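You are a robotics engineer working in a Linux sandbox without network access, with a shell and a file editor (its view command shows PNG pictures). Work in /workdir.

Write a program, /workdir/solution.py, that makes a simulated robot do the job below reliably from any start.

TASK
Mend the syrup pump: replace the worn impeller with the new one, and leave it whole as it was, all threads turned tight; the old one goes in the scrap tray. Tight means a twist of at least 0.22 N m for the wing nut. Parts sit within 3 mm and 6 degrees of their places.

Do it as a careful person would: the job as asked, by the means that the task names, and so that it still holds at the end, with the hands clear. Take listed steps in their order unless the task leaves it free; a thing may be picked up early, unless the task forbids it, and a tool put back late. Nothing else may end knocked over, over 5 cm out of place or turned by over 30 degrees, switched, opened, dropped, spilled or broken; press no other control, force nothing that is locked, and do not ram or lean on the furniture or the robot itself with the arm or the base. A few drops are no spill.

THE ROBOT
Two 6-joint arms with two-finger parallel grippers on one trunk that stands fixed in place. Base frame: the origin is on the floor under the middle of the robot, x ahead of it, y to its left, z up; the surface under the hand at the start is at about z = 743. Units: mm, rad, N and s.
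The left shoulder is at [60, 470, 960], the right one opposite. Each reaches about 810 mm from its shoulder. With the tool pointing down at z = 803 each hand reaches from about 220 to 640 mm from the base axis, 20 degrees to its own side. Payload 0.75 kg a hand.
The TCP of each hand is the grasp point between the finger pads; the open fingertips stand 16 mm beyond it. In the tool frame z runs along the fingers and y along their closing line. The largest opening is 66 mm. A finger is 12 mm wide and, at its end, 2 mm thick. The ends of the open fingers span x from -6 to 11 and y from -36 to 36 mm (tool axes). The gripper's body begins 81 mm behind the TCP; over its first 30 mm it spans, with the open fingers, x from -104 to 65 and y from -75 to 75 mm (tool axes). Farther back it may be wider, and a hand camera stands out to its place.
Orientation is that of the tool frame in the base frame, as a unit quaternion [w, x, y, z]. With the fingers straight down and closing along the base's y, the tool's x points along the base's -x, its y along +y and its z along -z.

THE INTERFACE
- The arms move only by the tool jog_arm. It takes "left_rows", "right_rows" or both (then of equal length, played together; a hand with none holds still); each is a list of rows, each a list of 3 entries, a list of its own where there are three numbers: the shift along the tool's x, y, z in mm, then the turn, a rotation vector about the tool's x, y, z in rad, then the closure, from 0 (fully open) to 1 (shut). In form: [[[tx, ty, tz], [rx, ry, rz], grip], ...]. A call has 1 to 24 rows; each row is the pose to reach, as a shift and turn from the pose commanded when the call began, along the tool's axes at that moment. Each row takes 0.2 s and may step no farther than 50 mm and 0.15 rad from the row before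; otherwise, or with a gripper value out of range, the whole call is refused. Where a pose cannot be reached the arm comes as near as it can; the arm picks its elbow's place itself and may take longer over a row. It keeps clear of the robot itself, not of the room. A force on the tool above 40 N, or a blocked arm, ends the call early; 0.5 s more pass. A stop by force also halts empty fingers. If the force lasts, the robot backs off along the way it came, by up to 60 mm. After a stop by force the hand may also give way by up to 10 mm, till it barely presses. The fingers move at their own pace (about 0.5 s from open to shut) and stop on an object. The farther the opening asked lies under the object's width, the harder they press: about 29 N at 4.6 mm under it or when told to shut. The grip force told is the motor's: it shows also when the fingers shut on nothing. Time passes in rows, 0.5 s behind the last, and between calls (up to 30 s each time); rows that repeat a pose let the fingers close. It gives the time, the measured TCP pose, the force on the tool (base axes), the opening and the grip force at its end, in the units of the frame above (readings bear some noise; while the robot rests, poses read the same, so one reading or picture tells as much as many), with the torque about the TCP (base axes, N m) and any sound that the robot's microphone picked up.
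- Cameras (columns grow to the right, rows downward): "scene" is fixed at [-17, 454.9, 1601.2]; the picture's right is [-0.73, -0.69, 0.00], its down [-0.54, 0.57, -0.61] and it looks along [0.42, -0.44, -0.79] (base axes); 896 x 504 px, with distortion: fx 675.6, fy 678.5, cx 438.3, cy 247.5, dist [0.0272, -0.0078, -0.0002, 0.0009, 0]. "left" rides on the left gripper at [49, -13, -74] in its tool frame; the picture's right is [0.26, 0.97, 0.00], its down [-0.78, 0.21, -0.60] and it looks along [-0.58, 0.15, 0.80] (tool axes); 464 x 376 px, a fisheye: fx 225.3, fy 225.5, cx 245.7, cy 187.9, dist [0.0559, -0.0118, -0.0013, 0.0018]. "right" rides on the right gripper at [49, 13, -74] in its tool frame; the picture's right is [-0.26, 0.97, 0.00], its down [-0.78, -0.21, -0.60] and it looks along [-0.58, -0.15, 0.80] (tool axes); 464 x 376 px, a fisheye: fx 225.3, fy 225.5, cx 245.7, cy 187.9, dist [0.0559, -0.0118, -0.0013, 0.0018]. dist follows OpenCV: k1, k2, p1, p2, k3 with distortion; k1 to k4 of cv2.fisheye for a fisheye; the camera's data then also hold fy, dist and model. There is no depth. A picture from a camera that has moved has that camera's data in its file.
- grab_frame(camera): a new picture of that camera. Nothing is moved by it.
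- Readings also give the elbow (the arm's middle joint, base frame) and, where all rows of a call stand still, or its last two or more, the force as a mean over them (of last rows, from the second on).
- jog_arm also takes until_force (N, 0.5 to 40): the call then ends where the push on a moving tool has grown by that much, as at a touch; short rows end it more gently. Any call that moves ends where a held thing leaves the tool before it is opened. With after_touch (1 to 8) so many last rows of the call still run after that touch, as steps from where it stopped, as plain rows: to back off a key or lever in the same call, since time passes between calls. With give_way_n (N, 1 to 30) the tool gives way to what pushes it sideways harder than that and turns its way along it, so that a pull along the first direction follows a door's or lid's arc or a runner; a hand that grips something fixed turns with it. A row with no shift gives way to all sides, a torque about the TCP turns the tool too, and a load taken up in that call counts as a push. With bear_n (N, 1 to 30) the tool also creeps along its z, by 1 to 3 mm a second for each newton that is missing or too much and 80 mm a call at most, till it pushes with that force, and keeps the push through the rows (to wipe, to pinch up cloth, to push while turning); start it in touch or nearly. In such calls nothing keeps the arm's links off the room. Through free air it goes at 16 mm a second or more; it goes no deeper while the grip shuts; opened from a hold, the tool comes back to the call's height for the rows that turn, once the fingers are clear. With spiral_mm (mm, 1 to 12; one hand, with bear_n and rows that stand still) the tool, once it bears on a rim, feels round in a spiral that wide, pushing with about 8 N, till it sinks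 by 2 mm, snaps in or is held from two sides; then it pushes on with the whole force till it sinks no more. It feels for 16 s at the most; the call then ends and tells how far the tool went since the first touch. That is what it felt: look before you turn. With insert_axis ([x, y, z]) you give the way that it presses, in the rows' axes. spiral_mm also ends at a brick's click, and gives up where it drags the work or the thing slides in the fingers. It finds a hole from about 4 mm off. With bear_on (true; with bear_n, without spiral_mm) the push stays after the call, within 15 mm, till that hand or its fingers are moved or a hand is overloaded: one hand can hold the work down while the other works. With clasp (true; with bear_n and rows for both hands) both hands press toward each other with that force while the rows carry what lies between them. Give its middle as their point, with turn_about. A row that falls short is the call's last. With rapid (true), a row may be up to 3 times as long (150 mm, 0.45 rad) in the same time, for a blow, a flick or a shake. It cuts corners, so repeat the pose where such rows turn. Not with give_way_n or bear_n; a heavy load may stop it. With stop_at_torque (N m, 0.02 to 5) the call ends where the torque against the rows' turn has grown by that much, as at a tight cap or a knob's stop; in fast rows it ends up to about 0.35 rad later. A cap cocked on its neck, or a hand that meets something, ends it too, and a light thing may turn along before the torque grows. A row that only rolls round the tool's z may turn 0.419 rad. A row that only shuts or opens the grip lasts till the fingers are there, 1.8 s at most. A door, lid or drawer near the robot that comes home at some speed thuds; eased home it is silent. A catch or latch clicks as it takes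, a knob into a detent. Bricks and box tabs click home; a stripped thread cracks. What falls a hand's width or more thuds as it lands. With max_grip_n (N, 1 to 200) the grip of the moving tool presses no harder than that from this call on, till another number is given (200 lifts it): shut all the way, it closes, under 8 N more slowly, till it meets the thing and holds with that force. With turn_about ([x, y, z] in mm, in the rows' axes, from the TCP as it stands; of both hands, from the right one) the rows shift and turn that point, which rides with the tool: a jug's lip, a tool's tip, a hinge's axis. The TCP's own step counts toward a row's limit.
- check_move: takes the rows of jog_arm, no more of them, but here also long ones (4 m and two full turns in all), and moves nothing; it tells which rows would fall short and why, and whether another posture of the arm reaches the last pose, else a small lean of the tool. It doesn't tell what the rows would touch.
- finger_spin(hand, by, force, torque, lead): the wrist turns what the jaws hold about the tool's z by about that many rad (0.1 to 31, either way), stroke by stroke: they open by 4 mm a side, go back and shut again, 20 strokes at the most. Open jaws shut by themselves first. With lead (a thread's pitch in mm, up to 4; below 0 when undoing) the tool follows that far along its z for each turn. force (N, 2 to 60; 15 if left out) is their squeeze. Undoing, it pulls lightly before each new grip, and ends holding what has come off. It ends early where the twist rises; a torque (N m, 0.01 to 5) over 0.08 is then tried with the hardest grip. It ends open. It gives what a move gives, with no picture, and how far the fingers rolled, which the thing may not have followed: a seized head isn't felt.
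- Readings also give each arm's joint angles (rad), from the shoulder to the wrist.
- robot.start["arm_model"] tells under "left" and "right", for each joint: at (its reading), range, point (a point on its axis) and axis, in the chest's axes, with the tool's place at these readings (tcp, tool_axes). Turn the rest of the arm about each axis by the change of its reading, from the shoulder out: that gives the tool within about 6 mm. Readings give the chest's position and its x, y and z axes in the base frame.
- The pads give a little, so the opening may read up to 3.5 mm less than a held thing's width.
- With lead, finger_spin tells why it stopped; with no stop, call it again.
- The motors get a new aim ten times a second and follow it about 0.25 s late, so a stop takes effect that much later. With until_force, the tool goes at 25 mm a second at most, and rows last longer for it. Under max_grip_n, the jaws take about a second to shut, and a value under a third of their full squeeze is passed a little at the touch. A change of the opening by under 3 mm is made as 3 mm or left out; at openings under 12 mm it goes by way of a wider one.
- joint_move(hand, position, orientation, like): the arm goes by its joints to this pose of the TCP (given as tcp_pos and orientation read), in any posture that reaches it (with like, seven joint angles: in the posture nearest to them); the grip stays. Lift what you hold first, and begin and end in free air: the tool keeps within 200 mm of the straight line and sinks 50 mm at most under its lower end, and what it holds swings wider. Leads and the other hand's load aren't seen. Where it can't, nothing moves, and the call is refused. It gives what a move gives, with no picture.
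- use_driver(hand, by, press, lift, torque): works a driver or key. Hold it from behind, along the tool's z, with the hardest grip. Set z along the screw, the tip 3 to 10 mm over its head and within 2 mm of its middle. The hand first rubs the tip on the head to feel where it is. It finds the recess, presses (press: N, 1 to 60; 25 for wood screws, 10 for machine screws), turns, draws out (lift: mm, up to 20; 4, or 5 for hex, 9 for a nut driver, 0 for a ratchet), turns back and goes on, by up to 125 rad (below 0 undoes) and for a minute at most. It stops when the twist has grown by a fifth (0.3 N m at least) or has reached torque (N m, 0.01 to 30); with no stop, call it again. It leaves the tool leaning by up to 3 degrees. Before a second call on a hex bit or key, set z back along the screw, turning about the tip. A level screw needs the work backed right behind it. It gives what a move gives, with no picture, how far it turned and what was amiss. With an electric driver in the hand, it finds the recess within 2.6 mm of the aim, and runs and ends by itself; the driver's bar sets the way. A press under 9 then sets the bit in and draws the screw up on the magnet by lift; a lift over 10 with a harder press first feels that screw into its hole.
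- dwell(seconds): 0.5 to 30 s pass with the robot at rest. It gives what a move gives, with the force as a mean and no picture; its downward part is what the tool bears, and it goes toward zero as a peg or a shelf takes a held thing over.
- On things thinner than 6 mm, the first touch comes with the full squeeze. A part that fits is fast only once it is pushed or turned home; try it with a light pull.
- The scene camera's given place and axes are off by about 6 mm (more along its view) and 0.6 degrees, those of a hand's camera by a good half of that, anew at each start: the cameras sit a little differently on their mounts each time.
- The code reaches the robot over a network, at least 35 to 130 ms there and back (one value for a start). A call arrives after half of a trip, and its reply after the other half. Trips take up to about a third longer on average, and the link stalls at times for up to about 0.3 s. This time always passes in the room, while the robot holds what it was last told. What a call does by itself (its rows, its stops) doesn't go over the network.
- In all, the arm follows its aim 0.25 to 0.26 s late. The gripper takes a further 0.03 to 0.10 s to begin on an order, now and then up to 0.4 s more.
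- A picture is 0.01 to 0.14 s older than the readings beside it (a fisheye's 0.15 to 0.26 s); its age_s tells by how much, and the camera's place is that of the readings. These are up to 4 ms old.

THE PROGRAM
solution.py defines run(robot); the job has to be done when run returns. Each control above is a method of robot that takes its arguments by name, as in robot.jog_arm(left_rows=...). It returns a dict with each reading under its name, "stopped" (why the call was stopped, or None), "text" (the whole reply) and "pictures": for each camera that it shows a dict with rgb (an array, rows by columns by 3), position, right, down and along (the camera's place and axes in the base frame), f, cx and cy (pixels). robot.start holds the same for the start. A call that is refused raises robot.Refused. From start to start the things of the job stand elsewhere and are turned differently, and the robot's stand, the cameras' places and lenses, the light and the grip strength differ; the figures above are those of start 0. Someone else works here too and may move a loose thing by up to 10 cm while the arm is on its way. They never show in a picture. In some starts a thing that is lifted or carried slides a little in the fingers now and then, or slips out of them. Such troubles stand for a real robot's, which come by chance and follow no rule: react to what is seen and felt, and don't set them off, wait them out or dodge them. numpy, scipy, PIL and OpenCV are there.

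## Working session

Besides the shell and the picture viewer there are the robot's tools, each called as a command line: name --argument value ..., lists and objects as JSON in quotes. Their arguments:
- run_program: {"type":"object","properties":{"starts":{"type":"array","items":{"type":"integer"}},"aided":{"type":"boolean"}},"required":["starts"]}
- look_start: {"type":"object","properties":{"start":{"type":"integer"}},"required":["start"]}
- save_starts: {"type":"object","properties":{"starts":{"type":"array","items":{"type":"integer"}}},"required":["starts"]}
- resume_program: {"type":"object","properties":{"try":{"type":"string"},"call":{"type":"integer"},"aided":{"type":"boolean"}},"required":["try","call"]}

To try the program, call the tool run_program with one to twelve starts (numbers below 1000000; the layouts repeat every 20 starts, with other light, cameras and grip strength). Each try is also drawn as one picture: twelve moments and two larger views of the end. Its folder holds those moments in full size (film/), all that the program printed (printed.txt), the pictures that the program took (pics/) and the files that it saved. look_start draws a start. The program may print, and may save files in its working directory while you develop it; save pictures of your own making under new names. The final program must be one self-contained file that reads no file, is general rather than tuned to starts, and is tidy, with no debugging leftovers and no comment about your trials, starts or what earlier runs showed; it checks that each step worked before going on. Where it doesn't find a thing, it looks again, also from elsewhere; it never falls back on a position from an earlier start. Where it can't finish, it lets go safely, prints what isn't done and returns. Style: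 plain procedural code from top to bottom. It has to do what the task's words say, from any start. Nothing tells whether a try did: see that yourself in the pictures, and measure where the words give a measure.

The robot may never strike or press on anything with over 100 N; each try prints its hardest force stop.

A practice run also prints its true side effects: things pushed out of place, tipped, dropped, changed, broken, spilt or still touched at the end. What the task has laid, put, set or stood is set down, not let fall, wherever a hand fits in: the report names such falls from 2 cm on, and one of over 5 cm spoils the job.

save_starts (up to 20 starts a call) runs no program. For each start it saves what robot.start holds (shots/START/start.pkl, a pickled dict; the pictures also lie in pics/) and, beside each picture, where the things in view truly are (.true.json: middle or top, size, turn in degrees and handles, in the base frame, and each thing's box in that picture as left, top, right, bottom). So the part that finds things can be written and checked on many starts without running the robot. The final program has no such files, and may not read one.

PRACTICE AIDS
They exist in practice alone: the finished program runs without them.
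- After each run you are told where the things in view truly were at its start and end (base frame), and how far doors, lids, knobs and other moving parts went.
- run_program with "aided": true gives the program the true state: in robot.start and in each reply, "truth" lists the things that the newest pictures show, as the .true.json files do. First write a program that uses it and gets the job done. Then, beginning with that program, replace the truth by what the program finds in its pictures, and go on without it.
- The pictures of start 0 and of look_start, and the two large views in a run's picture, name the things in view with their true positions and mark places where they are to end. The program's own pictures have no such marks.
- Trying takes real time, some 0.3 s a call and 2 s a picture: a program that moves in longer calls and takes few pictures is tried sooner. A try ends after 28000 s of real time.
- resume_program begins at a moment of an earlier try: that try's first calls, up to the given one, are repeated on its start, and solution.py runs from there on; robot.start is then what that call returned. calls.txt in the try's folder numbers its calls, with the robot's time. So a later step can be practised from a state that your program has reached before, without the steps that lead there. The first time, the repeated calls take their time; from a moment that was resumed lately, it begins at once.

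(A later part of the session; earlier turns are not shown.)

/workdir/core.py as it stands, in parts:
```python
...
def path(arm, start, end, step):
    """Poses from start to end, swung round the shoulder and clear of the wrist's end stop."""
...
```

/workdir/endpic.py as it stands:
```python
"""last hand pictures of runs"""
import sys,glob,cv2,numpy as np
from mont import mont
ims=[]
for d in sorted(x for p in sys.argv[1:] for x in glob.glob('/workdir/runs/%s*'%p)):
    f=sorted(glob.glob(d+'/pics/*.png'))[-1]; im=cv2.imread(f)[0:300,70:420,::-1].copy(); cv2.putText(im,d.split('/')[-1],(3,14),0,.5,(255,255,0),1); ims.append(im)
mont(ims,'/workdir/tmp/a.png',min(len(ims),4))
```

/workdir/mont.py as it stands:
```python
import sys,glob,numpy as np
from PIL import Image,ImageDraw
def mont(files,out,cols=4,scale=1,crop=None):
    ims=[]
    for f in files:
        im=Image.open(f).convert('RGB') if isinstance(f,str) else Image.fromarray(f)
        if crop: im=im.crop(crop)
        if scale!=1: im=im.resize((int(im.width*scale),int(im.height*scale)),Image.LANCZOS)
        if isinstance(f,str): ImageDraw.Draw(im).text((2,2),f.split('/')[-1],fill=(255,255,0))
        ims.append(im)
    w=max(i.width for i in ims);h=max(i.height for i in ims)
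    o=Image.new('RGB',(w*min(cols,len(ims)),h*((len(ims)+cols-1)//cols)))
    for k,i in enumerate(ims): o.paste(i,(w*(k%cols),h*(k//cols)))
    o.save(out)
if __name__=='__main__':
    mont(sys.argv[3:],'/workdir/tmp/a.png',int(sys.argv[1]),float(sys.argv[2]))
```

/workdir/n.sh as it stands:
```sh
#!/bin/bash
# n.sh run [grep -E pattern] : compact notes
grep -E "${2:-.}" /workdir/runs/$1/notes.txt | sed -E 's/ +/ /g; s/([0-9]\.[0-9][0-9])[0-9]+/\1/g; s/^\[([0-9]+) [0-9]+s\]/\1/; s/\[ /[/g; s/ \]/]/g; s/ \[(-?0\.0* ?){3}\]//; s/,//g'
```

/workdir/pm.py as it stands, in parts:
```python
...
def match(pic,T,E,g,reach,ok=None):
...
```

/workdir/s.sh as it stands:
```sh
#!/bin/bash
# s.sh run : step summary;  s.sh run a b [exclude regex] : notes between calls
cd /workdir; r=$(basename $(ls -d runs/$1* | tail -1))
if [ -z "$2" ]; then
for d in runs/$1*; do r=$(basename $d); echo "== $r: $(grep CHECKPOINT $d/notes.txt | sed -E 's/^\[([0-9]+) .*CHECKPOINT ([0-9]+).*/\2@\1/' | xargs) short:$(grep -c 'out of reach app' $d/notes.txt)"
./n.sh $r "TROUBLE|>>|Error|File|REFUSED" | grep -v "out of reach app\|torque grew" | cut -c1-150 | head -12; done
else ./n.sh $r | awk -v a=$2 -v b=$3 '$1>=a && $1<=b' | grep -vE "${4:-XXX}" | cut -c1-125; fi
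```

```bash
cd /workdir && sed -n 120,284p src/d_motion.py; sed -n 322,465p src/f_work.py
```

```text
def call(job, control, **arguments):
    reply = getattr(job.robot, control)(**arguments)
    if "left_tcp_pos" in reply:
        job.reading = reply
    return reply


def jog(job, arm, aims, **options):
    """Play commanded poses, one a row. Raises Stopped if the robot ends them early."""
    for k in range(0, len(aims), 24):
        steps = [to_six(inv(arm.aim) @ aim).round(5) for aim in aims[k:k + 24]]
        rows = [[s[:3].tolist(), s[3:].tolist(), float(np.clip(1 - arm.width / 66, 0, 1))] for s in steps]
        reply = call(job, "jog_arm", **{arm.name + "_rows": rows}, **options)
        arm.aim = arm.aim @ to_pose(steps[-1])
        if reply["stopped"] or "out of reach" in reply["text"]:
            accept_pose(job, arm)
            raise Stopped(reply["stopped"] or "the %s arm fell short" % arm.name)


def drive(job, arm, poses, rest=1, press=0.0):
    """Go through true poses, one a row, leading the joints by their drag and by an upward press. Then rest.

    A nearly straight elbow gets more rows, since its friction reads as a large force.
    """
    aims, strain = [], press * GIVE * forward(arm, read_joints(job, arm))[1][2]
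    for pose in poses:
        angles = joints_for(arm, pose) - arm.offsets + arm.bias
        bend = abs(angles - arm.trail)[2] / max(angles[2], 0.4)
        arm.way = np.where(abs(angles - arm.trail) > 0.0011, np.sign(angles - arm.trail), arm.way)
        arm.trail = np.clip(arm.trail, angles - 0.001, angles + 0.001)
        aim = forward(arm, angles + strain + arm.way * arm.drag * stretch(arm, pose[:3, 3]))[0]
        last = (aims or [arm.aim])[-1]
        step = to_six(inv(last) @ aim)
        count = int(max(norm(step[:3]) / 48, norm(step[3:]) / 0.148, bend / 0.12)) + 1
        aims += [last @ to_pose(step * (k + 1) / count) for k in range(count)]
    arm.goal, arm.parked = poses[-1], False
    jog(job, arm, aims + aims[-1:] * rest)


def path(arm, start, end, step):
    """Poses from start to end, swung round the shoulder and clear of the wrist's end stop."""
    a, b = to_polar(arm, start), to_polar(arm, end)
    d = b - a
    length = norm(d[:3] * [max(a[1], b[1]), 1, 1])
    count = int(max(length / step, (abs(d[0] + d[5]) + norm(d[3:5])) / 0.135)) + 1
    return [from_polar(arm, a + d * (k + 1) / count) for k in range(count)]


def move(job, arm, *poses, step=25.0, rest=2):
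    """Go through these true poses, easing into the last."""
    rows = [arm.goal]
    for pose in poses:
        rows += path(arm, rows[-1], pose, step)
    drive(job, arm, rows[1:-1] + path(arm, *rows[-2:], min(step, 9)), rest)


def correct(job, arm, gain, height=True):
    """Add a share of the tool's miss to the bias; with the height left alone, the heavy joints rest."""
    jacobian = forward(arm, read_joints(job, arm))[1]
    miss = gap(tool_pose(job, arm), arm.goal)
    used = np.array([True, height, height, True, True, True])
    weights = np.array([1, 1, height, 0.1, 0.1, 0.3])
    arm.bias[used] += gain * np.linalg.lstsq(jacobian[:, used] * weights[:, None], miss * weights, rcond=None)[0]


def keep_on_line(job, arm):
    """Add the tool's miss to the bias, all but its miss in height."""
    miss = gap(tool_pose(job, arm), arm.goal) * [0.6, 0.6, 0, 0.8, 0.8, 0.5]
    arm.bias += np.linalg.solve(forward(arm, read_joints(job, arm))[1], miss)


def settle(job, arm, goal, across=1.0, along=1.2, tries=8):
    """Move to a pose nearby and correct till the tool is there. Gives whether it got there."""
    for k in range(tries + 1):
        miss = gap(tool_pose(job, arm), goal)
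        level = abs(miss[2]) < along and norm(miss[3:5]) < 4
        there = level and norm(miss[:2]) < across and abs(miss[5]) < 6 * across
        if there or k == tries:
            note("settle", k, miss.round(1))
            arm.bias += joints_for(arm, arm.goal) - joints_for(arm, goal)
            arm.goal = goal
            return there
        correct(job, arm, 0.75 if k else 1.0, height=k == 0 or not level)
        move(job, arm, goal, step=8, rest=1)


def wiggle(pose, size, phase):
    """Poses that circle round this one and twist to and fro about the vertical."""
    point = pose[:3, 3]
    return [shift(*point + size * np.array([np.cos(a + phase), np.sin(a + phase), 0]))
            @ turn(z=0.025 * size * np.sin(2 * a)) @ shift(*-point) @ pose for a in np.arange(1, 8) * 0.9]


def slide(job, arm, goal, force, step=1.5, wiggles=0, way=-1):
    """Go straight down (-1) or up (1) to a pose with about this force at most, wiggling where the way is barred.

    Gives how far short it ends; the tool then still presses.
    """
    short, press, barred, stuck = way * gap(tool_pose(job, arm), goal)[2], 0.0, 0, False
    while short > 0 and barred < wiggles + 2 and abs(job.reading[arm.name + "_ft_force"][2]) < 34:
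        if press < 5 and not stuck:
            keep_on_line(job, arm)
        pose = shift(z=way * (step - short)) @ goal
        shake = wiggle(pose, min(1 + 0.4 * barred, 3.5), 2.4 * barred) if wiggles and stuck else []
        drive(job, arm, [*shake, pose], rest=1, press=way * press)
        gain, spare = short - way * gap(tool_pose(job, arm), goal)[2], force - push_on(job, arm, way)
        note("slide", round(press, 1), barred, gap(goal, tool_pose(job, arm)).round(1)[:3], job.reading[arm.name + "_ft_force"])
        short, press = short - gain, np.clip(press + min(step - 0.7 * gain, spare), 0, force + 10)
        stuck = spare < 1.5 or press == force + 10
        barred += stuck and gain < step / 2
    return max(short, 0)


def ease(job, arm):
    """Stop pressing, and stay at this height."""
    drive(job, arm, [shift(z=-gap(tool_pose(job, arm), arm.goal)[2]) @ arm.goal])


def roll(job, arm, angle, step=0.4, **options):
    """Roll the wrist; a positive angle does a right-hand thread up."""
    count = int(abs(angle) / step) + 1
    arm.goal = arm.goal @ turn(z=angle)
    jog(job, arm, [arm.aim @ turn(z=angle * k / count) for k in [*range(1, count + 1), count]], **options)


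def set_opening(job, arm, width, **options):
    arm.width = width
    jog(job, arm, [arm.aim], **options)
    return opening(job, arm)


def overreach(arm, pose):
    """How much too far out a tool pose lies for the arm; below zero it is in reach."""
    wrist = apply(pose, [0, 0, -200]) - arm.shoulder
    return norm(wrist[:2]) - np.sqrt(590 ** 2 - wrist[2] ** 2)


def raised(arm, pose, height):
    """The pose at this height at least, drawn in toward the shoulder as far as that needs."""
    pose = shift(z=max(height - pose[2, 3], 0)) @ pose
    return shift(*unit(arm.shoulder[:2] - pose[:2, 3]) * max(overreach(arm, pose), 0)) @ pose


def travel(job, arm, goal):
    """Go up, across and down to a pose, with the other arm out of the way."""
    for other in job.arms:
        if other is not arm:
            park(job, other)
    clear = job.pump[2, 3] + 95
    if norm(gap(arm.goal, goal)[:2]) < 40:
        clear = min(clear, max(arm.goal[2, 3], goal[2, 3]))
    move(job, arm, raised(arm, arm.goal, clear), raised(arm, goal, clear), raised(arm, goal, 0), step=30, rest=3)


def park(job, arm):
    if arm.parked:
        return
    home = pointing(arm.shoulder + [270, 90 * SIDE[arm.name], 90], 0.0)
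    move(job, arm, raised(arm, arm.goal, job.pump[2, 3] + 110), home, step=35, rest=0)
    arm.parked = True




def lean_for(arm, part, pose, rise):
    """The lean of the fingers with which the arm gets to a part at this pose and this much above it.

    A slight lean is better than a nearly straight elbow.
    """
    for lean in np.arange(0, 0.66, 0.02):
        grip = shift(z=rise) @ grip_pose(part, pose, bearing(arm, pose[:3, 3]), lean)
        if overreach(arm, grip) < min(70 * lean - 35, 0):
            return lean
    return np.inf


def shut_on(job, arm, part):
    """Shut the fingers. Gives whether they hold the part where they should."""
    width = set_opening(job, arm, 0)
    note("shut", part.name, width, job.reading[arm.name + "_finger_force"])
    return 0.68 * part.girth < width < part.girth * job.scale + 2.5


def see_held(job, arm, view):
    """Measure how the load sits in the fingers. Gives whether it shows there."""
    part, pinch, fits = arm.load, shift(z=10), []
    centred = shift(y=-apply(part.held, [0, 0, part.hold])[1]) @ part.held
    for swings in ([0], [-0.24, -0.16, -0.08, 0.08, 0.16, 0.24]):
        slips = to_poses(grid(np.arange(-4, 4.1), [0], np.arange(-6, 12.1, 1.5), [0], swings,
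                              np.arange(-7, 8) * 1.4 / part.shape.radius))
        fits.append(search_shape(view, part.shape, view.tool @ pinch @ slips @ inv(pinch) @ centred,
                                 [1, 0.7, 1.5, 0.02, 0.02, 0.05]))
        pose, share = best(fits)
        if share > 0.45:
            break
    note("held", share, to_six(inv(view.tool @ part.held) @ pose))
    show(view, [(part.shape, pose), (job.shape, job.pump)])
    if share > 0.35:
        part.held = inv(view.tool) @ pose
    return share > 0.35


def pull(job, arm, rise, *forces, wiggles=0):
    """Pull on what is gripped, with these forces in turn. Gives whether it came up."""
    goal = shift(z=rise) @ tool_pose(job, arm)
    came = any(slide(job, arm, goal, force, 2.5, wiggles, way=1) == 0 for force in forces)
    ease(job, arm)
    return came


def draw_out(job, arm):
    """Draw a load that lies on the table out from under whatever of the pump overhangs it."""
    edges = apply(arm.load.pose, arm.load.shape.edges[::4, :3])
    for length in (0, 15, 30, 45):
        step, room = best((step, room_above(edges + step, pump_bodies(job))) for step in lathe([(length, 10)], 8))
        if room > 2:
            if length:
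                move(job, arm, shift(*step) @ arm.goal, step=8)
            return


def pick_up(job, arm, part, aside=0.0, lean=0.0):
    """Grip a part, with the hand turned this far aside from it, and lift it clear."""
    if arm.load is part:
        return
    for attempt in range(10):
        arm.width, on_table = part.girth + 26, part.pose[2, 3] < job.table + 50
        ahead = bearing(arm, part.pose[:3, 3])
        heading = ahead + wrap(yaw_of(part.pose) + aside - ahead, 2 * np.pi if part.shape is COVER else part.period)
        slant = lean_for(arm, part, part.pose, 12 + part.depth * over_seat(job, part))
        grip = inv(part.pose) @ grip_pose(part, part.pose, heading, min(max(lean, slant), 0.66))
        cramped = on_table and hand_room(part.pose @ grip, arm.width, obstacles(job, part)) < 4
        if not part.seated and (tumbled(part) or cramped or too_near(arm, part.pose @ grip) or slant == np.inf):
            retrieve(job, part)
            continue
        travel(job, arm, shift(z=50) @ part.pose @ grip)
        for above, near in ((8, 2.0), (0, 1.1)):
            if part.seated:
                see_rise(job, arm, part)
            elif not see_part(job, look(job, arm), part):
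                find_part(job, part)
                break
            settle(job, arm, shift(z=above) @ part.pose @ grip, near, 1.3 * near, 5)
        else:
            if shut_on(job, arm, part):
                arm.load, part.held, part.lay = part, inv(grip), None
                if over_seat(job, part) and not pull(job, arm, part.depth + 3, 10, 14, 19, 25, wiggles=6):
                    raise Failed("the %s doesn't come out" % part.name)
                part.seated = False
                if on_table:
                    draw_out(job, arm)
                move(job, arm, raised(arm, arm.goal, arm.goal[2, 3] + 30), step=12)
                return
            set_opening(job, arm, part.girth + 26)
    raise Failed("the fingers don't get hold of the " + part.name)


def let_go(job, arm):
    ease(job, arm)
    part = arm.load
    part.pose, arm.load = tool_pose(job, arm) @ part.held, None
    set_opening(job, arm, max(part.girth, opening(job, arm)) + 18)
    move(job, arm, raised(arm, arm.goal, arm.goal[2, 3] + 35), step=12)


def hover(job, arm, seat, above):
    """Bring the load exactly over its seat in the pump. Gives the tool's pose with the load seated."""
    part = arm.load
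    travel(job, arm, job.pump @ shift(z=above + 22) @ seat @ inv(part.held))
    for extra, near in ((4, 1.0), (0, 0.6)):
        see_held(job, arm, anchor(job, arm))
        goal = job.pump @ shift(z=above + extra) @ seat @ inv(part.held)
        if overreach(arm, goal) > 3:
            put_aside(job, arm)
            raise Failed("the %s has swung in the fingers" % part.name)
        settle(job, arm, goal, near, 1.3, 5)
    return job.pump @ seat @ inv(part.held)


def place_at(job, arm, spot, twist=0.0, lay=np.eye(4)):
    """The load's pose on a spot, for this twist of the wrist."""
    lay = grounded(arm.load.shape.solids, sized(lay, job.scale))
    return standing([*spot, twist - to_polar(arm, shift(*spot) @ lay @ inv(arm.load.held))[5]]) @ lay


def carry_over(job, arm, spot):
    """Hold the load over a spot and chart what lies round it. Gives the load's pose on the spot."""
    place = place_at(job, arm, spot)
    travel(job, arm, shift(z=60) @ place @ inv(arm.load.held))
    view = look(job, arm)
    see_held(job, arm, view)
    chart(job, view)
    return place


def set_down(job, arm, place):
    """Lower the load at a place till it stands, and let go."""
    goal = place @ inv(arm.load.held)
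    move(job, arm, raised(arm, shift(z=28) @ goal, 0), rest=1)
    settle(job, arm, shift(z=8) @ goal, 2.5, 2.5, 4)
    if slide(job, arm, shift(z=-18) @ goal, 6, 2) == 0:
        raise Failed("nothing bears the " + arm.load.name)
    let_go(job, arm)


def roomy_place(job, arm):
```

```bash
cd /workdir && sed -n 1,46p src/h_job.py; sed -n 64,240p src/h_job.py
```

```text
# ---------------------------------------------------------------- the cover and the impellers

def look_down_on_pump(job, arm):
    arm.width = 66
    place = job.pump @ shift(z=10)
    travel(job, arm, grip_pose(job.cover, place, bearing(arm, place[:3, 3]), lean_for(arm, job.cover, place, 0)))


def take_off_cover(job):
    arm = arm_at(job, job.cover)
    if job.cover.seated:
        survey(job, arm, free_spots(job, arm, job.cover)[0])
        pick_up(job, arm, job.cover, bearing(arm, job.pump[:3, 3]) - yaw_of(job.pump))
    job.shape = OPEN_PUMP
    put_aside(job, arm)


def see_worn_impeller(job):
    """Learn from the worn impeller how the shaft is turned."""
    arm = arm_at(job, job.worn)
    look_down_on_pump(job, arm)
    seen = seen_on_seat(job, arm, job.worn, [turn(z=yaw) for yaw in np.arange(-0.5, 0.51, 0.1)])
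    if seen is None:
        raise Failed("the worn impeller doesn't show in the pump")
    job.worn.seat = job.new.seat = job.worn.seat @ turn(z=yaw_of(seen))
    job.worn.pose = job.pump @ job.worn.seat


def arm_for_scrap(job, tray):
    """The arm that takes the worn impeller to the tray with the least lean of its fingers, and that lean."""
    part = job.worn
    leans = [max(lean_for(arm, part, shift(*tray), 35), lean_for(arm, part, part.pose, 40)) for arm in job.arms]
    note("leans", leans)
    return job.arms[np.argmin(leans)], min(leans)


def pass_worn_impeller(job):
    """Where neither arm gets well to both pump and tray, stand the worn impeller between the arms."""
    arm, part = arm_at(job, job.worn), job.worn
    if part.seated and arm_for_scrap(job, find_tray(job))[1] > 0.3:
        survey(job, job.arms[0], [340, job.pump[1, 3] + 200])
        lean = lean_for(arm, part, shift(*free_spots(job, arm, part)[0]), 35)
        pick_up(job, arm, part, bearing(arm, part.pose[:3, 3]) - yaw_of(part.pose), lean)
    put_aside(job, arm)




def put_in_impeller(job):
    arm, part = job.arms[1], job.new
    if part.seated:
        return
    pick_up(job, arm, part, bearing(arm, job.pump[:3, 3]) - yaw_of(job.pump @ part.seat),
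            lean_for(arm, part, job.pump @ part.seat, 55))
    twist = to_polar(arm, job.pump @ part.seat @ inv(part.held))[5]
    goal = hover(job, arm, part.seat @ turn(z=wrap(twist, part.period) - twist), 31)
    if slide(job, arm, shift(z=19) @ goal, 7, 2, wiggles=10) > 2:
        raise Failed("the new impeller doesn't go onto the shaft")
    slide(job, arm, shift(z=10) @ goal, 18, 3)
    part.seated = True
    let_go(job, arm)


def press_impeller_home(job):
    """Push on the hub with the fingertips, and see that the impeller is down."""
    arm, part = arm_at(job, job.new), job.new
    for attempt in range(4):
        look_down_on_pump(job, arm)
        rise = see_rise(job, arm, part)
        if rise == np.inf:
            raise Failed("the new impeller doesn't show in the pump")
        if attempt and rise < 1.2 + 0.4 * attempt:
            return
        top = job.pump @ part.seat @ shift(z=12.5)
        goal = grip_pose(part, top, bearing(arm, top[:3, 3]), lean_for(arm, part, top, 30)) @ shift(-2)
        settle(job, arm, shift(z=rise + 6) @ goal, 1.2, 2.0, 5)
        set_opening(job, arm, 13)
        slide(job, arm, shift(z=-4) @ goal, 26 + attempt, 2.5)
        ease(job, arm)
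    raise Failed("the new impeller doesn't go home")


def put_on_cover(job):
    arm, part = arm_at(job, job.cover), job.cover
    pick_up(job, arm, part, bearing(arm, job.pump[:3, 3]) - yaw_of(job.pump),
            lean_for(arm, part, job.pump @ part.seat, 42))
    goal = hover(job, arm, part.seat, 19)
    if slide(job, arm, shift(z=3) @ goal, 5, wiggles=12) > 0:
        raise Failed("the cover doesn't go over the studs")
    slide(job, arm, shift(z=-4) @ goal, 8, 2)
    part.seated = True
    let_go(job, arm)
    look_down_on_pump(job, arm)
    if see_rise(job, arm, part) > 2.5:
        raise Failed("the cover doesn't lie flat")
    job.shape = SHUT_PUMP


def check_pump(job):
    """See from above that all three nuts are down on the cover."""
    arm = arm_at(job, job.cover)
    arm.width, doubtful = 66, job.nuts
    for twist in (0, 0.8, -0.8):
        travel(job, arm, viewpoint(arm, job.pump[:3, 3], 85, 20, twist))
        view = anchor(job, arm)
        doubtful = [nut for nut in doubtful if see_nut(job, view, nut) > 2.5]
        if not doubtful:
            return
    raise Failed("a wing nut doesn't show down on the cover")


# ---------------------------------------------------------------- the job

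def take_stock(job):
    """List the parts, chart the table and find the new impeller before anything is opened."""
    for part in job.parts:
        if part.seated:
            part.pose = job.pump @ part.seat
    left, right = job.arms
    if any(arm_at(job, nut) is left for nut in job.nuts):
        survey(job, left, left.shoulder[:2] + [325, -60])
        survey(job, left, left.shoulder[:2] + [325, 200])
    survey(job, right, right.shoulder[:2] + [325, -220])
    job.new.pose = shift(*right.shoulder[:2] + [325, 40], job.table)
    find_part(job, job.new)


def recover(job):
    """After a mishap, open the hands that carry nothing loose, and lift them clear."""
    for arm in job.arms:
        if arm.parked:
            continue
        ease(job, arm)
        part = arm.load
        if part:
            part.pose = tool_pose(job, arm) @ part.held
            part.dropped = opening(job, arm) < 1 and not part.seated
            if over_seat(job, part) and not part.seated and not part.dropped:
                part.seated = not pull(job, arm, 8, 8)
            if part.seated or part.dropped:
                arm.load = None
        if not arm.load:
            set_opening(job, arm, max(WING_ROOM * job.scale, opening(job, arm)))
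        move(job, arm, raised(arm, arm.goal, min(arm.goal[2, 3] + 45, job.pump[2, 3] + 95)), step=8)


def tidy_up(job):
    """Lay down what is in a makeshift grip, find what has dropped, and take it off the pump or the tray."""
    for arm in job.arms:
        if arm.load and arm.load.lay is not None:
            put_aside(job, arm)
    for part in job.parts:
        if not part.dropped:
            continue
        arm = arm_at(job, part)
        in_the_way = norm(gap(part.pose, job.pump)[:2]) < 130 and find_on_pump(job, part)
        if not in_the_way:
            find_part(job, part)
            red = job.ground[norm(CELLS - part.pose[:2, 3]) < part.shape.radius + 30, 2].mean()
            arm, in_the_way = nearest_arm(job, part), red > 0.1 and part is not job.worn
        if in_the_way:
            pick_up(job, arm, part, bearing(arm, part.pose[:3, 3]) - yaw_of(part.pose))
            put_aside(job, arm)
        part.dropped = False


def persist(job, step, *arguments):
    """Do a step, trying anew after each mishap. Gives what keeps it from being done, or None."""
    trouble = None
    for attempt in range(5):
        try:
            if trouble:
                recover(job)
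                tidy_up(job)
            step(job, *arguments)
            return None
        except (Failed, job.robot.Refused) as error:
            trouble = str(error)
            note("TROUBLE", step.__name__, trouble)
    return trouble


def list_steps(job):
    left, right = job.arms
    return [("find the pump", find_pump, right),
            ("calibrate the left arm", calibrate, left),
            ("find the new impeller", take_stock),
            *[("take off wing nut %d" % k, take_off_nut, nut) for k, nut in enumerate(job.nuts, 1)],
            ("take off the cover", take_off_cover),
            ("find the worn impeller", see_worn_impeller),
            ("bring the worn impeller within reach of the tray", pass_worn_impeller),
            ("put the worn impeller in the scrap tray", scrap_worn_impeller),
            ("put the new impeller on the shaft", put_in_impeller),
            ("press the new impeller home", press_impeller_home),
            ("put the cover on", put_on_cover),
            *[("turn wing nut %d tight" % k, put_on_nut, nut) for k, nut in enumerate(job.nuts, 1)],
            ("see that the pump is whole", check_pump)]


def work(job, first=0):
    steps = list_steps(job)
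    for k, (name, step, *arguments) in list(enumerate(steps))[first:]:
        checkpoint(job, "%d %s" % (k, name))
        trouble = persist(job, step, *arguments)
        if trouble:
            print("Gave up: %s. Not done: %s." % (trouble, "; ".join(rest[0] for rest in steps[k:])))
            persist(job, recover)
            break
    checkpoint(job, "99 end")
    for step in (put_aside, park):
        for arm in job.arms:
            persist(job, step, arm)


def run(robot):
    job = start_job(robot)
    job.nuts = [make_part("wing nut", NUT, 7.5, 14.6, np.pi, stud, 8) for stud in STUDS]
    job.cover = make_part("cover", COVER, 20, 34, 2 * np.pi / 3, COVER_SEAT, 16)
    job.worn = make_part("worn impeller", IMPELLER, 37.5, 21, np.pi / 3, IMPELLER_SEAT, 28)
    job.new = make_part("new impeller", IMPELLER, 37.5, 21, np.pi / 3, IMPELLER_SEAT, 28, seated=False)
    job.parts = [*job.nuts, job.cover, job.worn, job.new]
    work(job)
```

```bash
cd /workdir && python - <<'E'
import glob,re,os
for d in sorted(glob.glob('runs/0[2-4]*')):
    f=d+'/notes.txt'
    if not os.path.exists(f): continue
    L=open(f).read().splitlines()
    cp={}
    for l in L:
        m=re.match(r'\[(\d+).*CHECKPOINT (\d+)',l)
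        if m: cp[int(m[2])]=int(m[1])
    if 8 not in cp or 9 not in cp: continue
    leans=[l for l in L if ' leans ' in l]
    relay=cp[9]-cp[8]>15
    tr=[l for l in L if 'TROUBLE scrap' in l or 'TROUBLE pass' in l]
    ln=re.sub(r'np.float64','',leans[0].split('leans')[1]) if leans else ''
    if not relay or tr: print(d[5:],'relay' if relay else 'direct',ln,cp.get(10,0)-cp[8],[t.split('impeller')[1][:45] for t in tr])
E
```

```text
020_start2 relay  [(0.44), (0.38)] -313 [' the worn ', ' the worn ', ' the worn ']
026_start37 direct  [(0.0), inf] 44 []
027_start39 direct  [(0.0), inf] 50 []
029_start20 direct  [(0.0), inf] 50 []
029_start24 direct  [(0.2), inf] 74 [' stopped in row 8 (left hand): the force on t']
029_start34 direct  [(0.2), inf] 46 []
029_start38 direct  [(0.28), inf] 57 []
030_start40 direct  [(0.0), inf] 70 []
030_start57 direct  [(0.0), inf] 55 []
034_start60 direct  [(0.0), inf] 51 []
034_start63 direct  [(0.1), inf] 47 []
034_start64 direct  [(0.26), inf] 58 []
035_start61 relay  [(0.56), (0.56)] 78 [' DROPPED worn ']
035_start63 direct  [(0.1), inf] -353 [' DROPPED worn ', ' there is no room to put down the worn ', ' there is no room to put down the worn ', ' there is no room to put down the worn ', ' there is no room to put down the worn ']
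035_start64 direct  [(0.26), inf] 61 []
035_start65 relay  [(0.62), (0.64)] 102 [' DROPPED worn ']
035_start68 relay  [inf, inf] 163 [' DROPPED worn ', ' stopped in row 2 (left hand): the held thing']
038_start76 direct  [(0.26), (0.44)] 51 []
038_start77 direct  [(0.0), inf] 53 []
038_start80 direct  [(0.0), inf] 44 []
038_start83 direct  [(0.1), inf] 46 []
040_start184 direct  [(0.26), inf] 103 [' stopped in row 2 (left hand): the arm was bl', ' stopped in row 6 (left hand): the arm was bl']
040_start196 direct  [(0.26), (0.42)] 105 [' stopped in row 8 (left hand): the force on t', ' stopped in row 4 (left hand): the force on t']
040_start197 direct  [(0.0), inf] 43 []
040_start200 direct  [(0.0), inf] 51 []
```

```bash
cd /workdir && sed -n 73,112p src/f_work.py; sed -n 465,504p src/f_work.py; sed -i 's/find_tray(job))\[1\] > 0.3:/find_tray(job))[1] > 0.15:/' src/h_job.py && grep -n "> 0.15" src/h_job.py && ./rs.sh && cat solution.py
```

```text
def too_near(arm, pose):
    """Whether the hand would meet the robot's trunk or the plate that its arms stand on."""
    x, _, z = apply(pose, PALM).T
    return (x < np.where(z < arm.shoulder[2] - 80, 180, 130)).any()


def workable(job, arm, part, pose, width):
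    """Whether the hand gets down to a pose clear of the trunk and of other things, in an easy posture."""
    if overreach(arm, pose) > -10 or too_near(arm, pose):
        return False
    for way in (pose, raised(arm, pose, job.pump[2, 3] + 95)):
        angles = joints_for(arm, way)
        if (abs(angles) > [2, 1.15, 2.55, 1.6, 2.1, 2.8]).any() or angles[4] < 0.3:
            return False
    return all(hand_room(shift(z=7) @ pose, span, obstacles(job, part)) > 5.5 for span in (0, width))


def free_spots(job, arm, part):
    """Bare places for a part in easy reach, the best first: the board for the cover, the table for the rest.

    Nuts keep off the place that the cover will need. What the other arm may need goes where both get to it.
    """
    room, board = room_for(job, part), on_board(job)
    from_pump, from_arm = norm(CELLS - job.pump[:2, 3]), norm(CELLS - arm.shoulder[:2])
    if part.shape is NUT and job.worn.seated:
        taken = free_spots(job, arm_at(job, job.cover), job.cover)[0]
        room = np.minimum(room, norm(CELLS - taken[:2]) - (COVER.radius + part.shape.radius) * job.scale)
    fit = (room > 6) & (from_pump > 200) & (abs(CELLS[..., 0] - 385) < 75)
    if part is job.worn or arm is not (job.arms[1] if part is job.new else arm_at(job, part)):
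        from_both = np.max([norm(CELLS - either.shoulder[:2]) for either in job.arms], axis=0) - 160
        if (fit & (from_both < 500)).any():
            from_arm = from_both
    fit &= abs(from_arm - 390) < 110
    if not fit.any():
        raise Failed("there is no room to put down the " + part.name)
    cost = (0.3 * from_pump + 0.5 * abs(CELLS[..., 0] - 385) + 8 * np.maximum(30 - room, 0)
            + 2 * np.maximum(from_arm - 420, 0) + 100 * (board != (part.shape is COVER)))
    return np.c_[CELLS[fit], job.table + 8 * board[fit]][np.argsort(cost[fit])]


def roomy_place(job, arm):
    """A place for a load in a makeshift grip, where the hand has room, also to stand it up later."""
    part = arm.load
    for spot in free_spots(job, arm, part)[::60]:
        for twist in (0, 1.6, -1.6, 2, -2, 0.8, -0.8, 2.5, -2.5):
            laid = SimpleNamespace(**{**vars(part), "pose": place_at(job, arm, spot, twist, part.lay)})
            poses = [laid.pose @ inv(part.held), *makeshift_grips(laid)[:tumbled(laid)]]
            if all(workable(job, arm, part, pose, WIDE) for pose in poses):
                return laid.pose
    raise Failed("there is no room to lay down the " + part.name)


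def lay_down(job, arm):
    """Put down a load from a makeshift grip. If it leans only a little, it tips onto its foot."""
    part, place = arm.load, roomy_place(job, arm)
    goal = place @ inv(part.held)
    note("lay", place[:3, 3], tilt_of(rigid(place)), joints_for(arm, goal))
    travel(job, arm, raised(arm, goal, job.pump[2, 3] + 95))
    set_down(job, arm, place)
    move(job, arm, raised(arm, arm.goal, job.pump[2, 3] + 95))
    if not tumbled(part):
        part.pose = sized(standing([*part.pose[:2, 3], footing(part)[2, 3], yaw_of(part.pose)]), job.scale)


def put_aside(job, arm):
    """Put the load, if there is one, on a free spot."""
    if arm.load and arm.load.lay is not None:
        lay_down(job, arm)
    if not arm.load:
        return
    for attempt in range(4):
        spot = free_spots(job, arm, arm.load)[0]
        place = carry_over(job, arm, spot)
        note("aside", spot, room_for(job, arm.load)[norm(CELLS - spot[:2]) < CELL].min())
        if room_for(job, arm.load)[norm(CELLS - spot[:2]) < CELL].min() > 2:
            set_down(job, arm, place)
            return
    raise Failed("there is no room to put down the " + arm.load.name)


40:    if part.seated and arm_for_scrap(job, find_tray(job))[1] > 0.15:
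unused {'VANE'}
long [] lines 1884
import sys; sys.path.insert(0,'/workdir')
import harness,core
def run(robot): harness.go(robot,core.run)
```

run_program --starts '[204,214,216,218,224,234,236,238]'

```text
start 204: the program ran to its end; ended at 1328 s after 815 calls; force stops 0; side effects: none; picture: runs/041_start204/film.png
truly, at the start (base frame, mm): syrup pump middle [381.0, -40.0, 798.0], turned -55.0 degrees; new impeller middle [415.0, -428.0, 772.0], turned 173.0 degrees; pump cover middle [353.0, -60.0, 852.0], turned -55.0 degrees; wing nut middle [390.0, -34.0, 855.0], turned -55.0 degrees; wing nut middle [289.0, -42.0, 855.0], turned -55.0 degrees; wing nut middle [347.0, -125.0, 855.0], turned -55.0 degrees; scrap tray top [453.0, 285.0, 747.0], turned -116.0 degrees; spares board middle [431.0, -395.0, 747.0], turned -87.0 degrees; scrap tray middle [453.0, 285.0, 755.0], turned -116.0 degrees; pump leaflet middle [747.0, -54.0, 874.0], turned -96.0 degrees; drip insert middle [335.0, 469.0, 755.0], turned -80.0 degrees
truly, at the end (base frame, mm): syrup pump middle [381.0, -40.0, 798.0], turned -55.0 degrees; pump cover middle [352.0, -60.0, 852.0], turned -55.0 degrees; wing nut middle [390.0, -34.0, 855.0], turned -131.0 degrees; wing nut middle [289.0, -42.0, 855.0], turned -131.0 degrees; wing nut middle [347.0, -125.0, 855.0], turned -113.0 degrees; worn impeller middle [456.0, 290.0, 768.0], turned -14.0 degrees; scrap tray top [453.0, 285.0, 747.0], turned -116.0 degrees; drip insert middle [335.0, 469.0, 755.0], turned -80.0 degrees; spares board middle [432.0, -391.0, 747.0], turned -87.0 degrees; scrap tray middle [453.0, 285.0, 755.0], turned -116.0 degrees

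start 214: the program ran to its end; ended at 1459 s after 858 calls; force stops 0; side effects: none; picture: runs/041_start214/film.png
truly, at the start (base frame, mm): syrup pump middle [420.0, -49.0, 800.0], turned -76.0 degrees; new impeller middle [503.0, -293.0, 774.0], turned 58.0 degrees; pump cover middle [387.0, -57.0, 856.0], turned -76.0 degrees; wing nut middle [432.0, -46.0, 861.0], turned 173.0 degrees; wing nut middle [332.0, -17.0, 860.0], turned 172.0 degrees; wing nut middle [357.0, -118.0, 861.0], turned -130.0 degrees; scrap tray top [428.0, 162.0, 748.0], turned -111.0 degrees; scrap tray middle [428.0, 162.0, 757.0], turned -111.0 degrees; spares board middle [412.0, -302.0, 748.0], turned -80.0 degrees; drip insert middle [292.0, 414.0, 757.0], turned -78.0 degrees
truly, at the end (base frame, mm): syrup pump middle [420.0, -49.0, 800.0], turned -76.0 degrees; pump cover middle [386.0, -58.0, 856.0], turned -76.0 degrees; wing nut middle [431.0, -46.0, 859.0], turned 48.0 degrees; wing nut middle [332.0, -18.0, 859.0], turned -114.0 degrees; wing nut middle [357.0, -118.0, 859.0], turned 29.0 degrees; worn impeller middle [433.0, 162.0, 770.0], turned -49.0 degrees; scrap tray top [429.0, 162.0, 748.0], turned -111.0 degrees; drip insert middle [292.0, 414.0, 757.0], turned -78.0 degrees; spares board middle [412.0, -302.0, 748.0], turned -80.0 degrees

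start 216: the program ran to its end; ended at 1292 s after 787 calls; force stops 0; side effects: none; picture: runs/041_start216/film.png
truly, at the start (base frame, mm): syrup pump middle [357.0, -81.0, 792.0], turned -88.0 degrees; new impeller middle [310.0, -363.0, 765.0], turned 54.0 degrees; pump cover middle [322.0, -82.0, 848.0], turned -88.0 degrees; wing nut middle [369.0, -80.0, 852.0], turned 161.0 degrees; wing nut middle [276.0, -31.0, 851.0], turned -88.0 degrees; wing nut middle [280.0, -136.0, 851.0], turned -88.0 degrees; scrap tray top [352.0, 133.0, 740.0], turned -113.0 degrees; spares board middle [284.0, -331.0, 739.0], turned -89.0 degrees; scrap tray middle [352.0, 133.0, 749.0], turned -113.0 degrees; pump leaflet middle [659.0, -201.0, 874.0], turned -81.0 degrees
truly, at the end (base frame, mm): syrup pump middle [357.0, -81.0, 792.0], turned -88.0 degrees; pump cover middle [322.0, -83.0, 848.0], turned -88.0 degrees; wing nut middle [369.0, -80.0, 851.0], turned -14.0 degrees; wing nut middle [276.0, -31.0, 851.0], turned 8.0 degrees; wing nut middle [280.0, -136.0, 851.0], turned 1.0 degrees; worn impeller middle [354.0, 132.0, 762.0], turned -96.0 degrees; scrap tray top [354.0, 131.0, 740.0], turned -113.0 degrees; spares board middle [284.0, -331.0, 739.0], turned -89.0 degrees

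start 218: the program ran to its end; ended at 1490 s after 877 calls; force stops 0; side effects: none; picture: runs/041_start218/film.png
truly, at the start (base frame, mm): syrup pump middle [355.0, -124.0, 797.0], turned -109.0 degrees; new impeller middle [373.0, -352.0, 771.0], turned -153.0 degrees; pump cover middle [323.0, -113.0, 851.0], turned -109.0 degrees; wing nut middle [365.0, -128.0, 855.0], turned 129.0 degrees; wing nut middle [300.0, -52.0, 855.0], turned -157.0 degrees; wing nut middle [266.0, -147.0, 854.0], turned 140.0 degrees; scrap tray top [430.0, 217.0, 746.0], turned -104.0 degrees; scrap tray middle [430.0, 217.0, 755.0], turned -104.0 degrees; drip insert middle [276.0, 430.0, 755.0], turned -77.0 degrees; spares board middle [417.0, -383.0, 746.0], turned -87.0 degrees; deli cup middle [679.0, 234.0, 779.0], turned 5.0 degrees
truly, at the end (base frame, mm): syrup pump middle [353.0, -124.0, 797.0], turned -108.0 degrees; new impeller middle [308.0, -110.0, 830.0], turned -107.0 degrees; pump cover middle [321.0, -114.0, 851.0], turned -108.0 degrees; wing nut middle [364.0, -128.0, 854.0], turned 56.0 degrees; wing nut middle [296.0, -53.0, 854.0], turned 60.0 degrees; wing nut middle [265.0, -149.0, 854.0], turned -104.0 degrees; worn impeller middle [434.0, 218.0, 768.0], turned -77.0 degrees; scrap tray top [430.0, 216.0, 746.0], turned -104.0 degrees; drip insert middle [276.0, 430.0, 755.0], turned -77.0 degrees; spares board middle [418.0, -379.0, 746.0], turned -87.0 degrees

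start 224: the program ran to its end; ended at 1378 s after 856 calls; force stops 0; side effects: none; picture: runs/041_start224/film.png
truly, at the start (base frame, mm): syrup pump middle [381.0, -40.0, 798.0], turned -55.0 degrees; new impeller middle [415.0, -428.0, 772.0], turned 173.0 degrees; pump cover middle [353.0, -59.0, 852.0], turned -55.0 degrees; wing nut middle [390.0, -34.0, 855.0], turned -55.0 degrees; wing nut middle [289.0, -42.0, 855.0], turned -55.0 degrees; wing nut middle [347.0, -125.0, 855.0], turned -55.0 degrees; scrap tray top [453.0, 285.0, 747.0], turned -116.0 degrees; scrap tray middle [453.0, 285.0, 755.0], turned -116.0 degrees; spares board middle [431.0, -395.0, 747.0], turned -87.0 degrees; drip insert middle [335.0, 469.0, 755.0], turned -80.0 degrees
truly, at the end (base frame, mm): syrup pump middle [380.0, -41.0, 798.0], turned -55.0 degrees; pump cover middle [352.0, -59.0, 852.0], turned -55.0 degrees; wing nut middle [389.0, -34.0, 855.0], turned -131.0 degrees; wing nut middle [346.0, -126.0, 855.0], turned -129.0 degrees; worn impeller middle [457.0, 289.0, 768.0], turned -14.0 degrees; scrap tray top [454.0, 284.0, 747.0], turned -116.0 degrees; drip insert middle [335.0, 469.0, 755.0], turned -80.0 degrees; spares board middle [431.0, -395.0, 747.0], turned -87.0 degrees; scrap tray middle [454.0, 284.0, 755.0], turned -116.0 degrees

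start 234: the program ran to its end; ended at 1336 s after 797 calls; force stops 0; side effects: none; picture: runs/041_start234/film.png
truly, at the start (base frame, mm): syrup pump middle [420.0, -48.0, 800.0], turned -76.0 degrees; new impeller middle [503.0, -293.0, 774.0], turned 58.0 degrees; pump cover middle [387.0, -57.0, 856.0], turned -76.0 degrees; wing nut middle [432.0, -46.0, 861.0], turned 173.0 degrees; wing nut middle [332.0, -17.0, 860.0], turned 172.0 degrees; wing nut middle [357.0, -118.0, 861.0], turned -130.0 degrees; scrap tray top [428.0, 162.0, 748.0], turned -111.0 degrees; spares board middle [412.0, -302.0, 748.0], turned -80.0 degrees; scrap tray middle [428.0, 162.0, 757.0], turned -111.0 degrees; pump leaflet middle [752.0, -146.0, 883.0], turned -89.0 degrees; drip insert middle [292.0, 414.0, 757.0], turned -78.0 degrees
truly, at the end (base frame, mm): syrup pump middle [420.0, -49.0, 800.0], turned -76.0 degrees; pump cover middle [386.0, -58.0, 856.0], turned -76.0 degrees; wing nut middle [431.0, -46.0, 859.0], turned 59.0 degrees; wing nut middle [331.0, -18.0, 859.0], turned -122.0 degrees; wing nut middle [357.0, -118.0, 859.0], turned 44.0 degrees; worn impeller middle [431.0, 163.0, 770.0], turned -50.0 degrees; scrap tray top [430.0, 161.0, 748.0], turned -111.0 degrees; drip insert middle [292.0, 414.0, 757.0], turned -78.0 degrees; spares board middle [412.0, -302.0, 748.0], turned -80.0 degrees

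start 236: the program ran to its end; ended at 1180 s after 728 calls; force stops 0; side effects: none; picture: runs/041_start236/film.png
truly, at the start (base frame, mm): syrup pump middle [357.0, -81.0, 792.0], turned -88.0 degrees; new impeller middle [310.0, -363.0, 765.0], turned 54.0 degrees; pump cover middle [322.0, -82.0, 848.0], turned -88.0 degrees; wing nut middle [369.0, -80.0, 852.0], turned 161.0 degrees; wing nut middle [276.0, -31.0, 851.0], turned -88.0 degrees; wing nut middle [280.0, -136.0, 851.0], turned -88.0 degrees; scrap tray top [352.0, 133.0, 740.0], turned -113.0 degrees; spares board middle [284.0, -331.0, 739.0], turned -89.0 degrees; scrap tray middle [352.0, 133.0, 749.0], turned -113.0 degrees; pump leaflet middle [659.0, -201.0, 874.0], turned -81.0 degrees
truly, at the end (base frame, mm): syrup pump middle [357.0, -81.0, 792.0], turned -88.0 degrees; pump cover middle [321.0, -82.0, 848.0], turned -88.0 degrees; worn impeller middle [358.0, 130.0, 762.0], turned -96.0 degrees; scrap tray top [352.0, 132.0, 740.0], turned -113.0 degrees; drip insert middle [274.0, 410.0, 748.0], turned -85.0 degrees; spares board middle [284.0, -331.0, 739.0], turned -89.0 degrees

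start 238: the program ran to its end; ended at 1245 s after 746 calls; force stops 0; side effects: none; picture: runs/041_start238/film.png
truly, at the start (base frame, mm): syrup pump middle [355.0, -125.0, 797.0], turned -109.0 degrees; new impeller middle [373.0, -353.0, 771.0], turned -153.0 degrees; pump cover middle [323.0, -113.0, 851.0], turned -109.0 degrees; wing nut middle [365.0, -128.0, 855.0], turned 129.0 degrees; wing nut middle [300.0, -52.0, 855.0], turned -157.0 degrees; wing nut middle [266.0, -147.0, 854.0], turned 140.0 degrees; scrap tray top [430.0, 217.0, 746.0], turned -104.0 degrees; scrap tray middle [430.0, 217.0, 755.0], turned -104.0 degrees; spares board middle [417.0, -383.0, 746.0], turned -87.0 degrees; drip insert middle [276.0, 430.0, 755.0], turned -77.0 degrees; deli cup middle [679.0, 234.0, 779.0], turned 5.0 degrees; pump leaflet middle [729.0, -129.0, 881.0], turned -92.0 degrees
truly, at the end (base frame, mm): syrup pump middle [354.0, -124.0, 797.0], turned -109.0 degrees; new impeller middle [309.0, -109.0, 830.0], turned -109.0 degrees; pump cover middle [322.0, -114.0, 851.0], turned -109.0 degrees; wing nut middle [365.0, -128.0, 854.0], turned 63.0 degrees; wing nut middle [298.0, -52.0, 854.0], turned 76.0 degrees; wing nut middle [266.0, -147.0, 854.0], turned -117.0 degrees; worn impeller middle [435.0, 218.0, 768.0], turned -80.0 degrees; scrap tray top [433.0, 214.0, 746.0], turned -104.0 degrees; spares board middle [417.0, -383.0, 746.0], turned -87.0 degrees
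```

```bash
cd /workdir && ./s.sh 041 | grep -v ">>" | cut -c1-170; python q.py 041 | cut -c1-200 | grep -v sight; python endpic.py 041; cat runs/041*/printed.txt | head
```

```text
== 041_start204: 0@0 1@28 2@48 3@58 4@135 5@214 6@295 7@330 8@333 9@395 10@422 11@454 12@475 13@516 14@613 15@717 16@812 99@814 short:0
== 041_start214: 0@0 1@28 2@48 3@70 4@136 5@209 6@281 7@317 8@319 9@378 10@409 11@444 12@465 13@508 14@617 15@724 16@853 99@857 short:0
== 041_start216: 0@0 1@28 2@48 3@58 4@115 5@187 6@257 7@295 8@298 9@343 10@377 11@416 12@438 13@482 14@575 15@705 16@784 99@786 short:0
== 041_start218: 0@0 1@28 2@48 3@58 4@133 5@204 6@283 7@320 8@323 9@370 10@400 11@431 12@449 13@491 14@595 15@751 16@874 99@876 short:0
== 041_start224: 0@0 1@28 2@48 3@58 4@156 5@251 6@326 7@361 8@364 9@420 10@451 11@488 12@509 13@558 14@664 15@757 16@853 99@855 short:0
== 041_start234: 0@0 1@28 2@48 3@71 4@133 5@203 6@268 7@305 8@307 9@355 10@386 11@413 12@432 13@464 14@578 15@684 16@794 99@796 short:0
== 041_start236: 0@0 1@28 2@48 3@58 4@111 5@176 6@243 7@279 8@282 9@325 10@352 11@392 12@417 13@461 14@553 15@643 16@723 99@727 short:0
== 041_start238: 0@0 1@28 2@48 3@58 4@122 5@186 6@251 7@292 8@295 9@338 10@365 11@393 12@412 13@446 14@538 15@645 16@741 99@745 short:0
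  seat z [-0.058, 0.183, -0.056, -0.05, -0.009, 11.928, 1.536, -0.116] tray [0.879] true [(534, [-0.7, -0.1, 17.2], 'T'), (631, [-1.4, -0.0, 15.9], 'T'), (739, [0.5, -0.1, 17.0], 'T')] finds [58]
  tight [(609, 0.47, 0.303), (713, 0.65, 1.175), (808, 0.5, 0.472)] slid [(434, [1.67, -0.02, -5.88, -0.0, -0.01, 0.04]), (628, [2.98, -0.34, -0.86, 0.0, -0.0, -0.22])] pump slid []
  seat z [-0.318, -0.016, -0.138, 0.192, -0.232, 8.943, 0.596, -0.37] tray [0.902] true [(529, [-1.5, -0.0, 17.0], 'T'), (640, [0.4, -0.0, 15.8], 'T'), (744, [2.1, -0.1, 16.1], 'F'), (777, [-1.5, 0.0,
  tight [(613, 0.5, 0.364), (720, 0.47, 1.598), (849, 0.51, 0.747)] slid [(368, [-1.46, -2.68, 1.28, -0.02, 0.01, -0.03]), (737, [-2.61, -0.09, 2.05, -0.01, 0.0, -0.01])] pump slid []
  seat z [-0.052, -0.164, 0.059, 0.231, -0.293, 11.918, 0.104, -0.226] tray [0.925] true [(500, [-1.4, 0.0, 16.1], 'T'), (600, [-2.1, 0.1, 15.9], 'F'), (636, [0.3, 0.1, 15.6], 'T'), (724, [1.0, 0.1, 1
  tight [(571, 0.51, -0.168), (701, 0.47, 1.295), (780, 0.45, 1.217)] slid [] pump slid []
  seat z [-0.153, -0.028, -0.016, 1.609, -0.127, 10.055, 0.989, 0.434] tray [0.958] true [(507, [1.4, -0.0, 15.4], 'T'), (615, [3.5, 0.2, 14.5], 'F'), (652, [1.2, -0.1, 15.6], 'T'), (768, [2.3, 0.0, 1
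  tight [(591, 0.5, -0.539), (747, 0.51, -1.207), (870, 0.45, -1.284)] slid [(118, [-1.96, -0.11, -3.53, -0.0, -0.01, -0.3]), (193, [-1.06, 0.3, -7.85, 0.01, 0.0, -0.3]), (273, [-0.34, -0.17, -12.53, 
  seat z [-0.21, 0.05, -0.092, 0.386, -0.372, 7.372, 0.617, 0.054] tray [0.893] true [(577, [-0.9, -0.0, 16.4], 'T'), (680, [-1.0, -0.2, 17.7], 'T'), (776, [-0.7, 0.1, 16.1], 'T')] finds [58]
  tight [(660, 0.6, 0.885), (753, 0.46, 0.722), (849, 0.51, 0.555)] slid [(242, [0.67, 0.12, -4.32, 0.0, -0.0, -0.27]), (462, [1.7, -0.28, -2.59, -0.0, -0.01, 0.07]), (523, [0.8, 0.2, -6.62, -0.0, 0.0
  seat z [-0.026, 0.099, 0.043, 0.243, -0.223, 10.5, 0.665, -0.347] tray [0.878] true [(482, [-0.0, 0.1, 15.3], 'T'), (602, [-0.2, -0.2, 16.4], 'T'), (704, [-0.3, -0.1, 15.8], 'T')] finds [58, 58, 65,
  tight [(574, 0.46, -0.163), (680, 0.58, 0.616), (790, 0.51, 0.28)] slid [] pump slid [(617, [-0.616, -1.559, 0.005])]
  seat z [-0.067, -0.182, -0.116, 0.816, -0.221, 10.09, 0.747, -0.037] tray [0.958] true [(480, [0.1, 0.0, 17.6], 'T'), (573, [0.4, 0.1, 16.8], 'T'), (663, [-1.1, 0.1, 16.9], 'T')] finds [58]
  tight [(549, 0.47, 0.153), (639, 0.53, -0.239), (719, 0.45, 0.742)] slid [(269, [-1.51, -1.71, 1.36, -0.12, 0.08, 0.01])] pump slid []
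  seat z [-0.261, 0.205, 0.015, -0.246, 0.272, 0.466, 0.806, -0.528] tray [0.976] true [(460, [-0.2, -0.1, 16.5], 'T'), (556, [-0.5, -0.1, 16.4], 'T'), (661, [-0.5, -0.1, 16.3], 'T')] finds [58]
  tight [(534, 0.5, 0.126), (641, 0.49, -0.222), (737, 0.48, -0.21)] slid [] pump slid []
```

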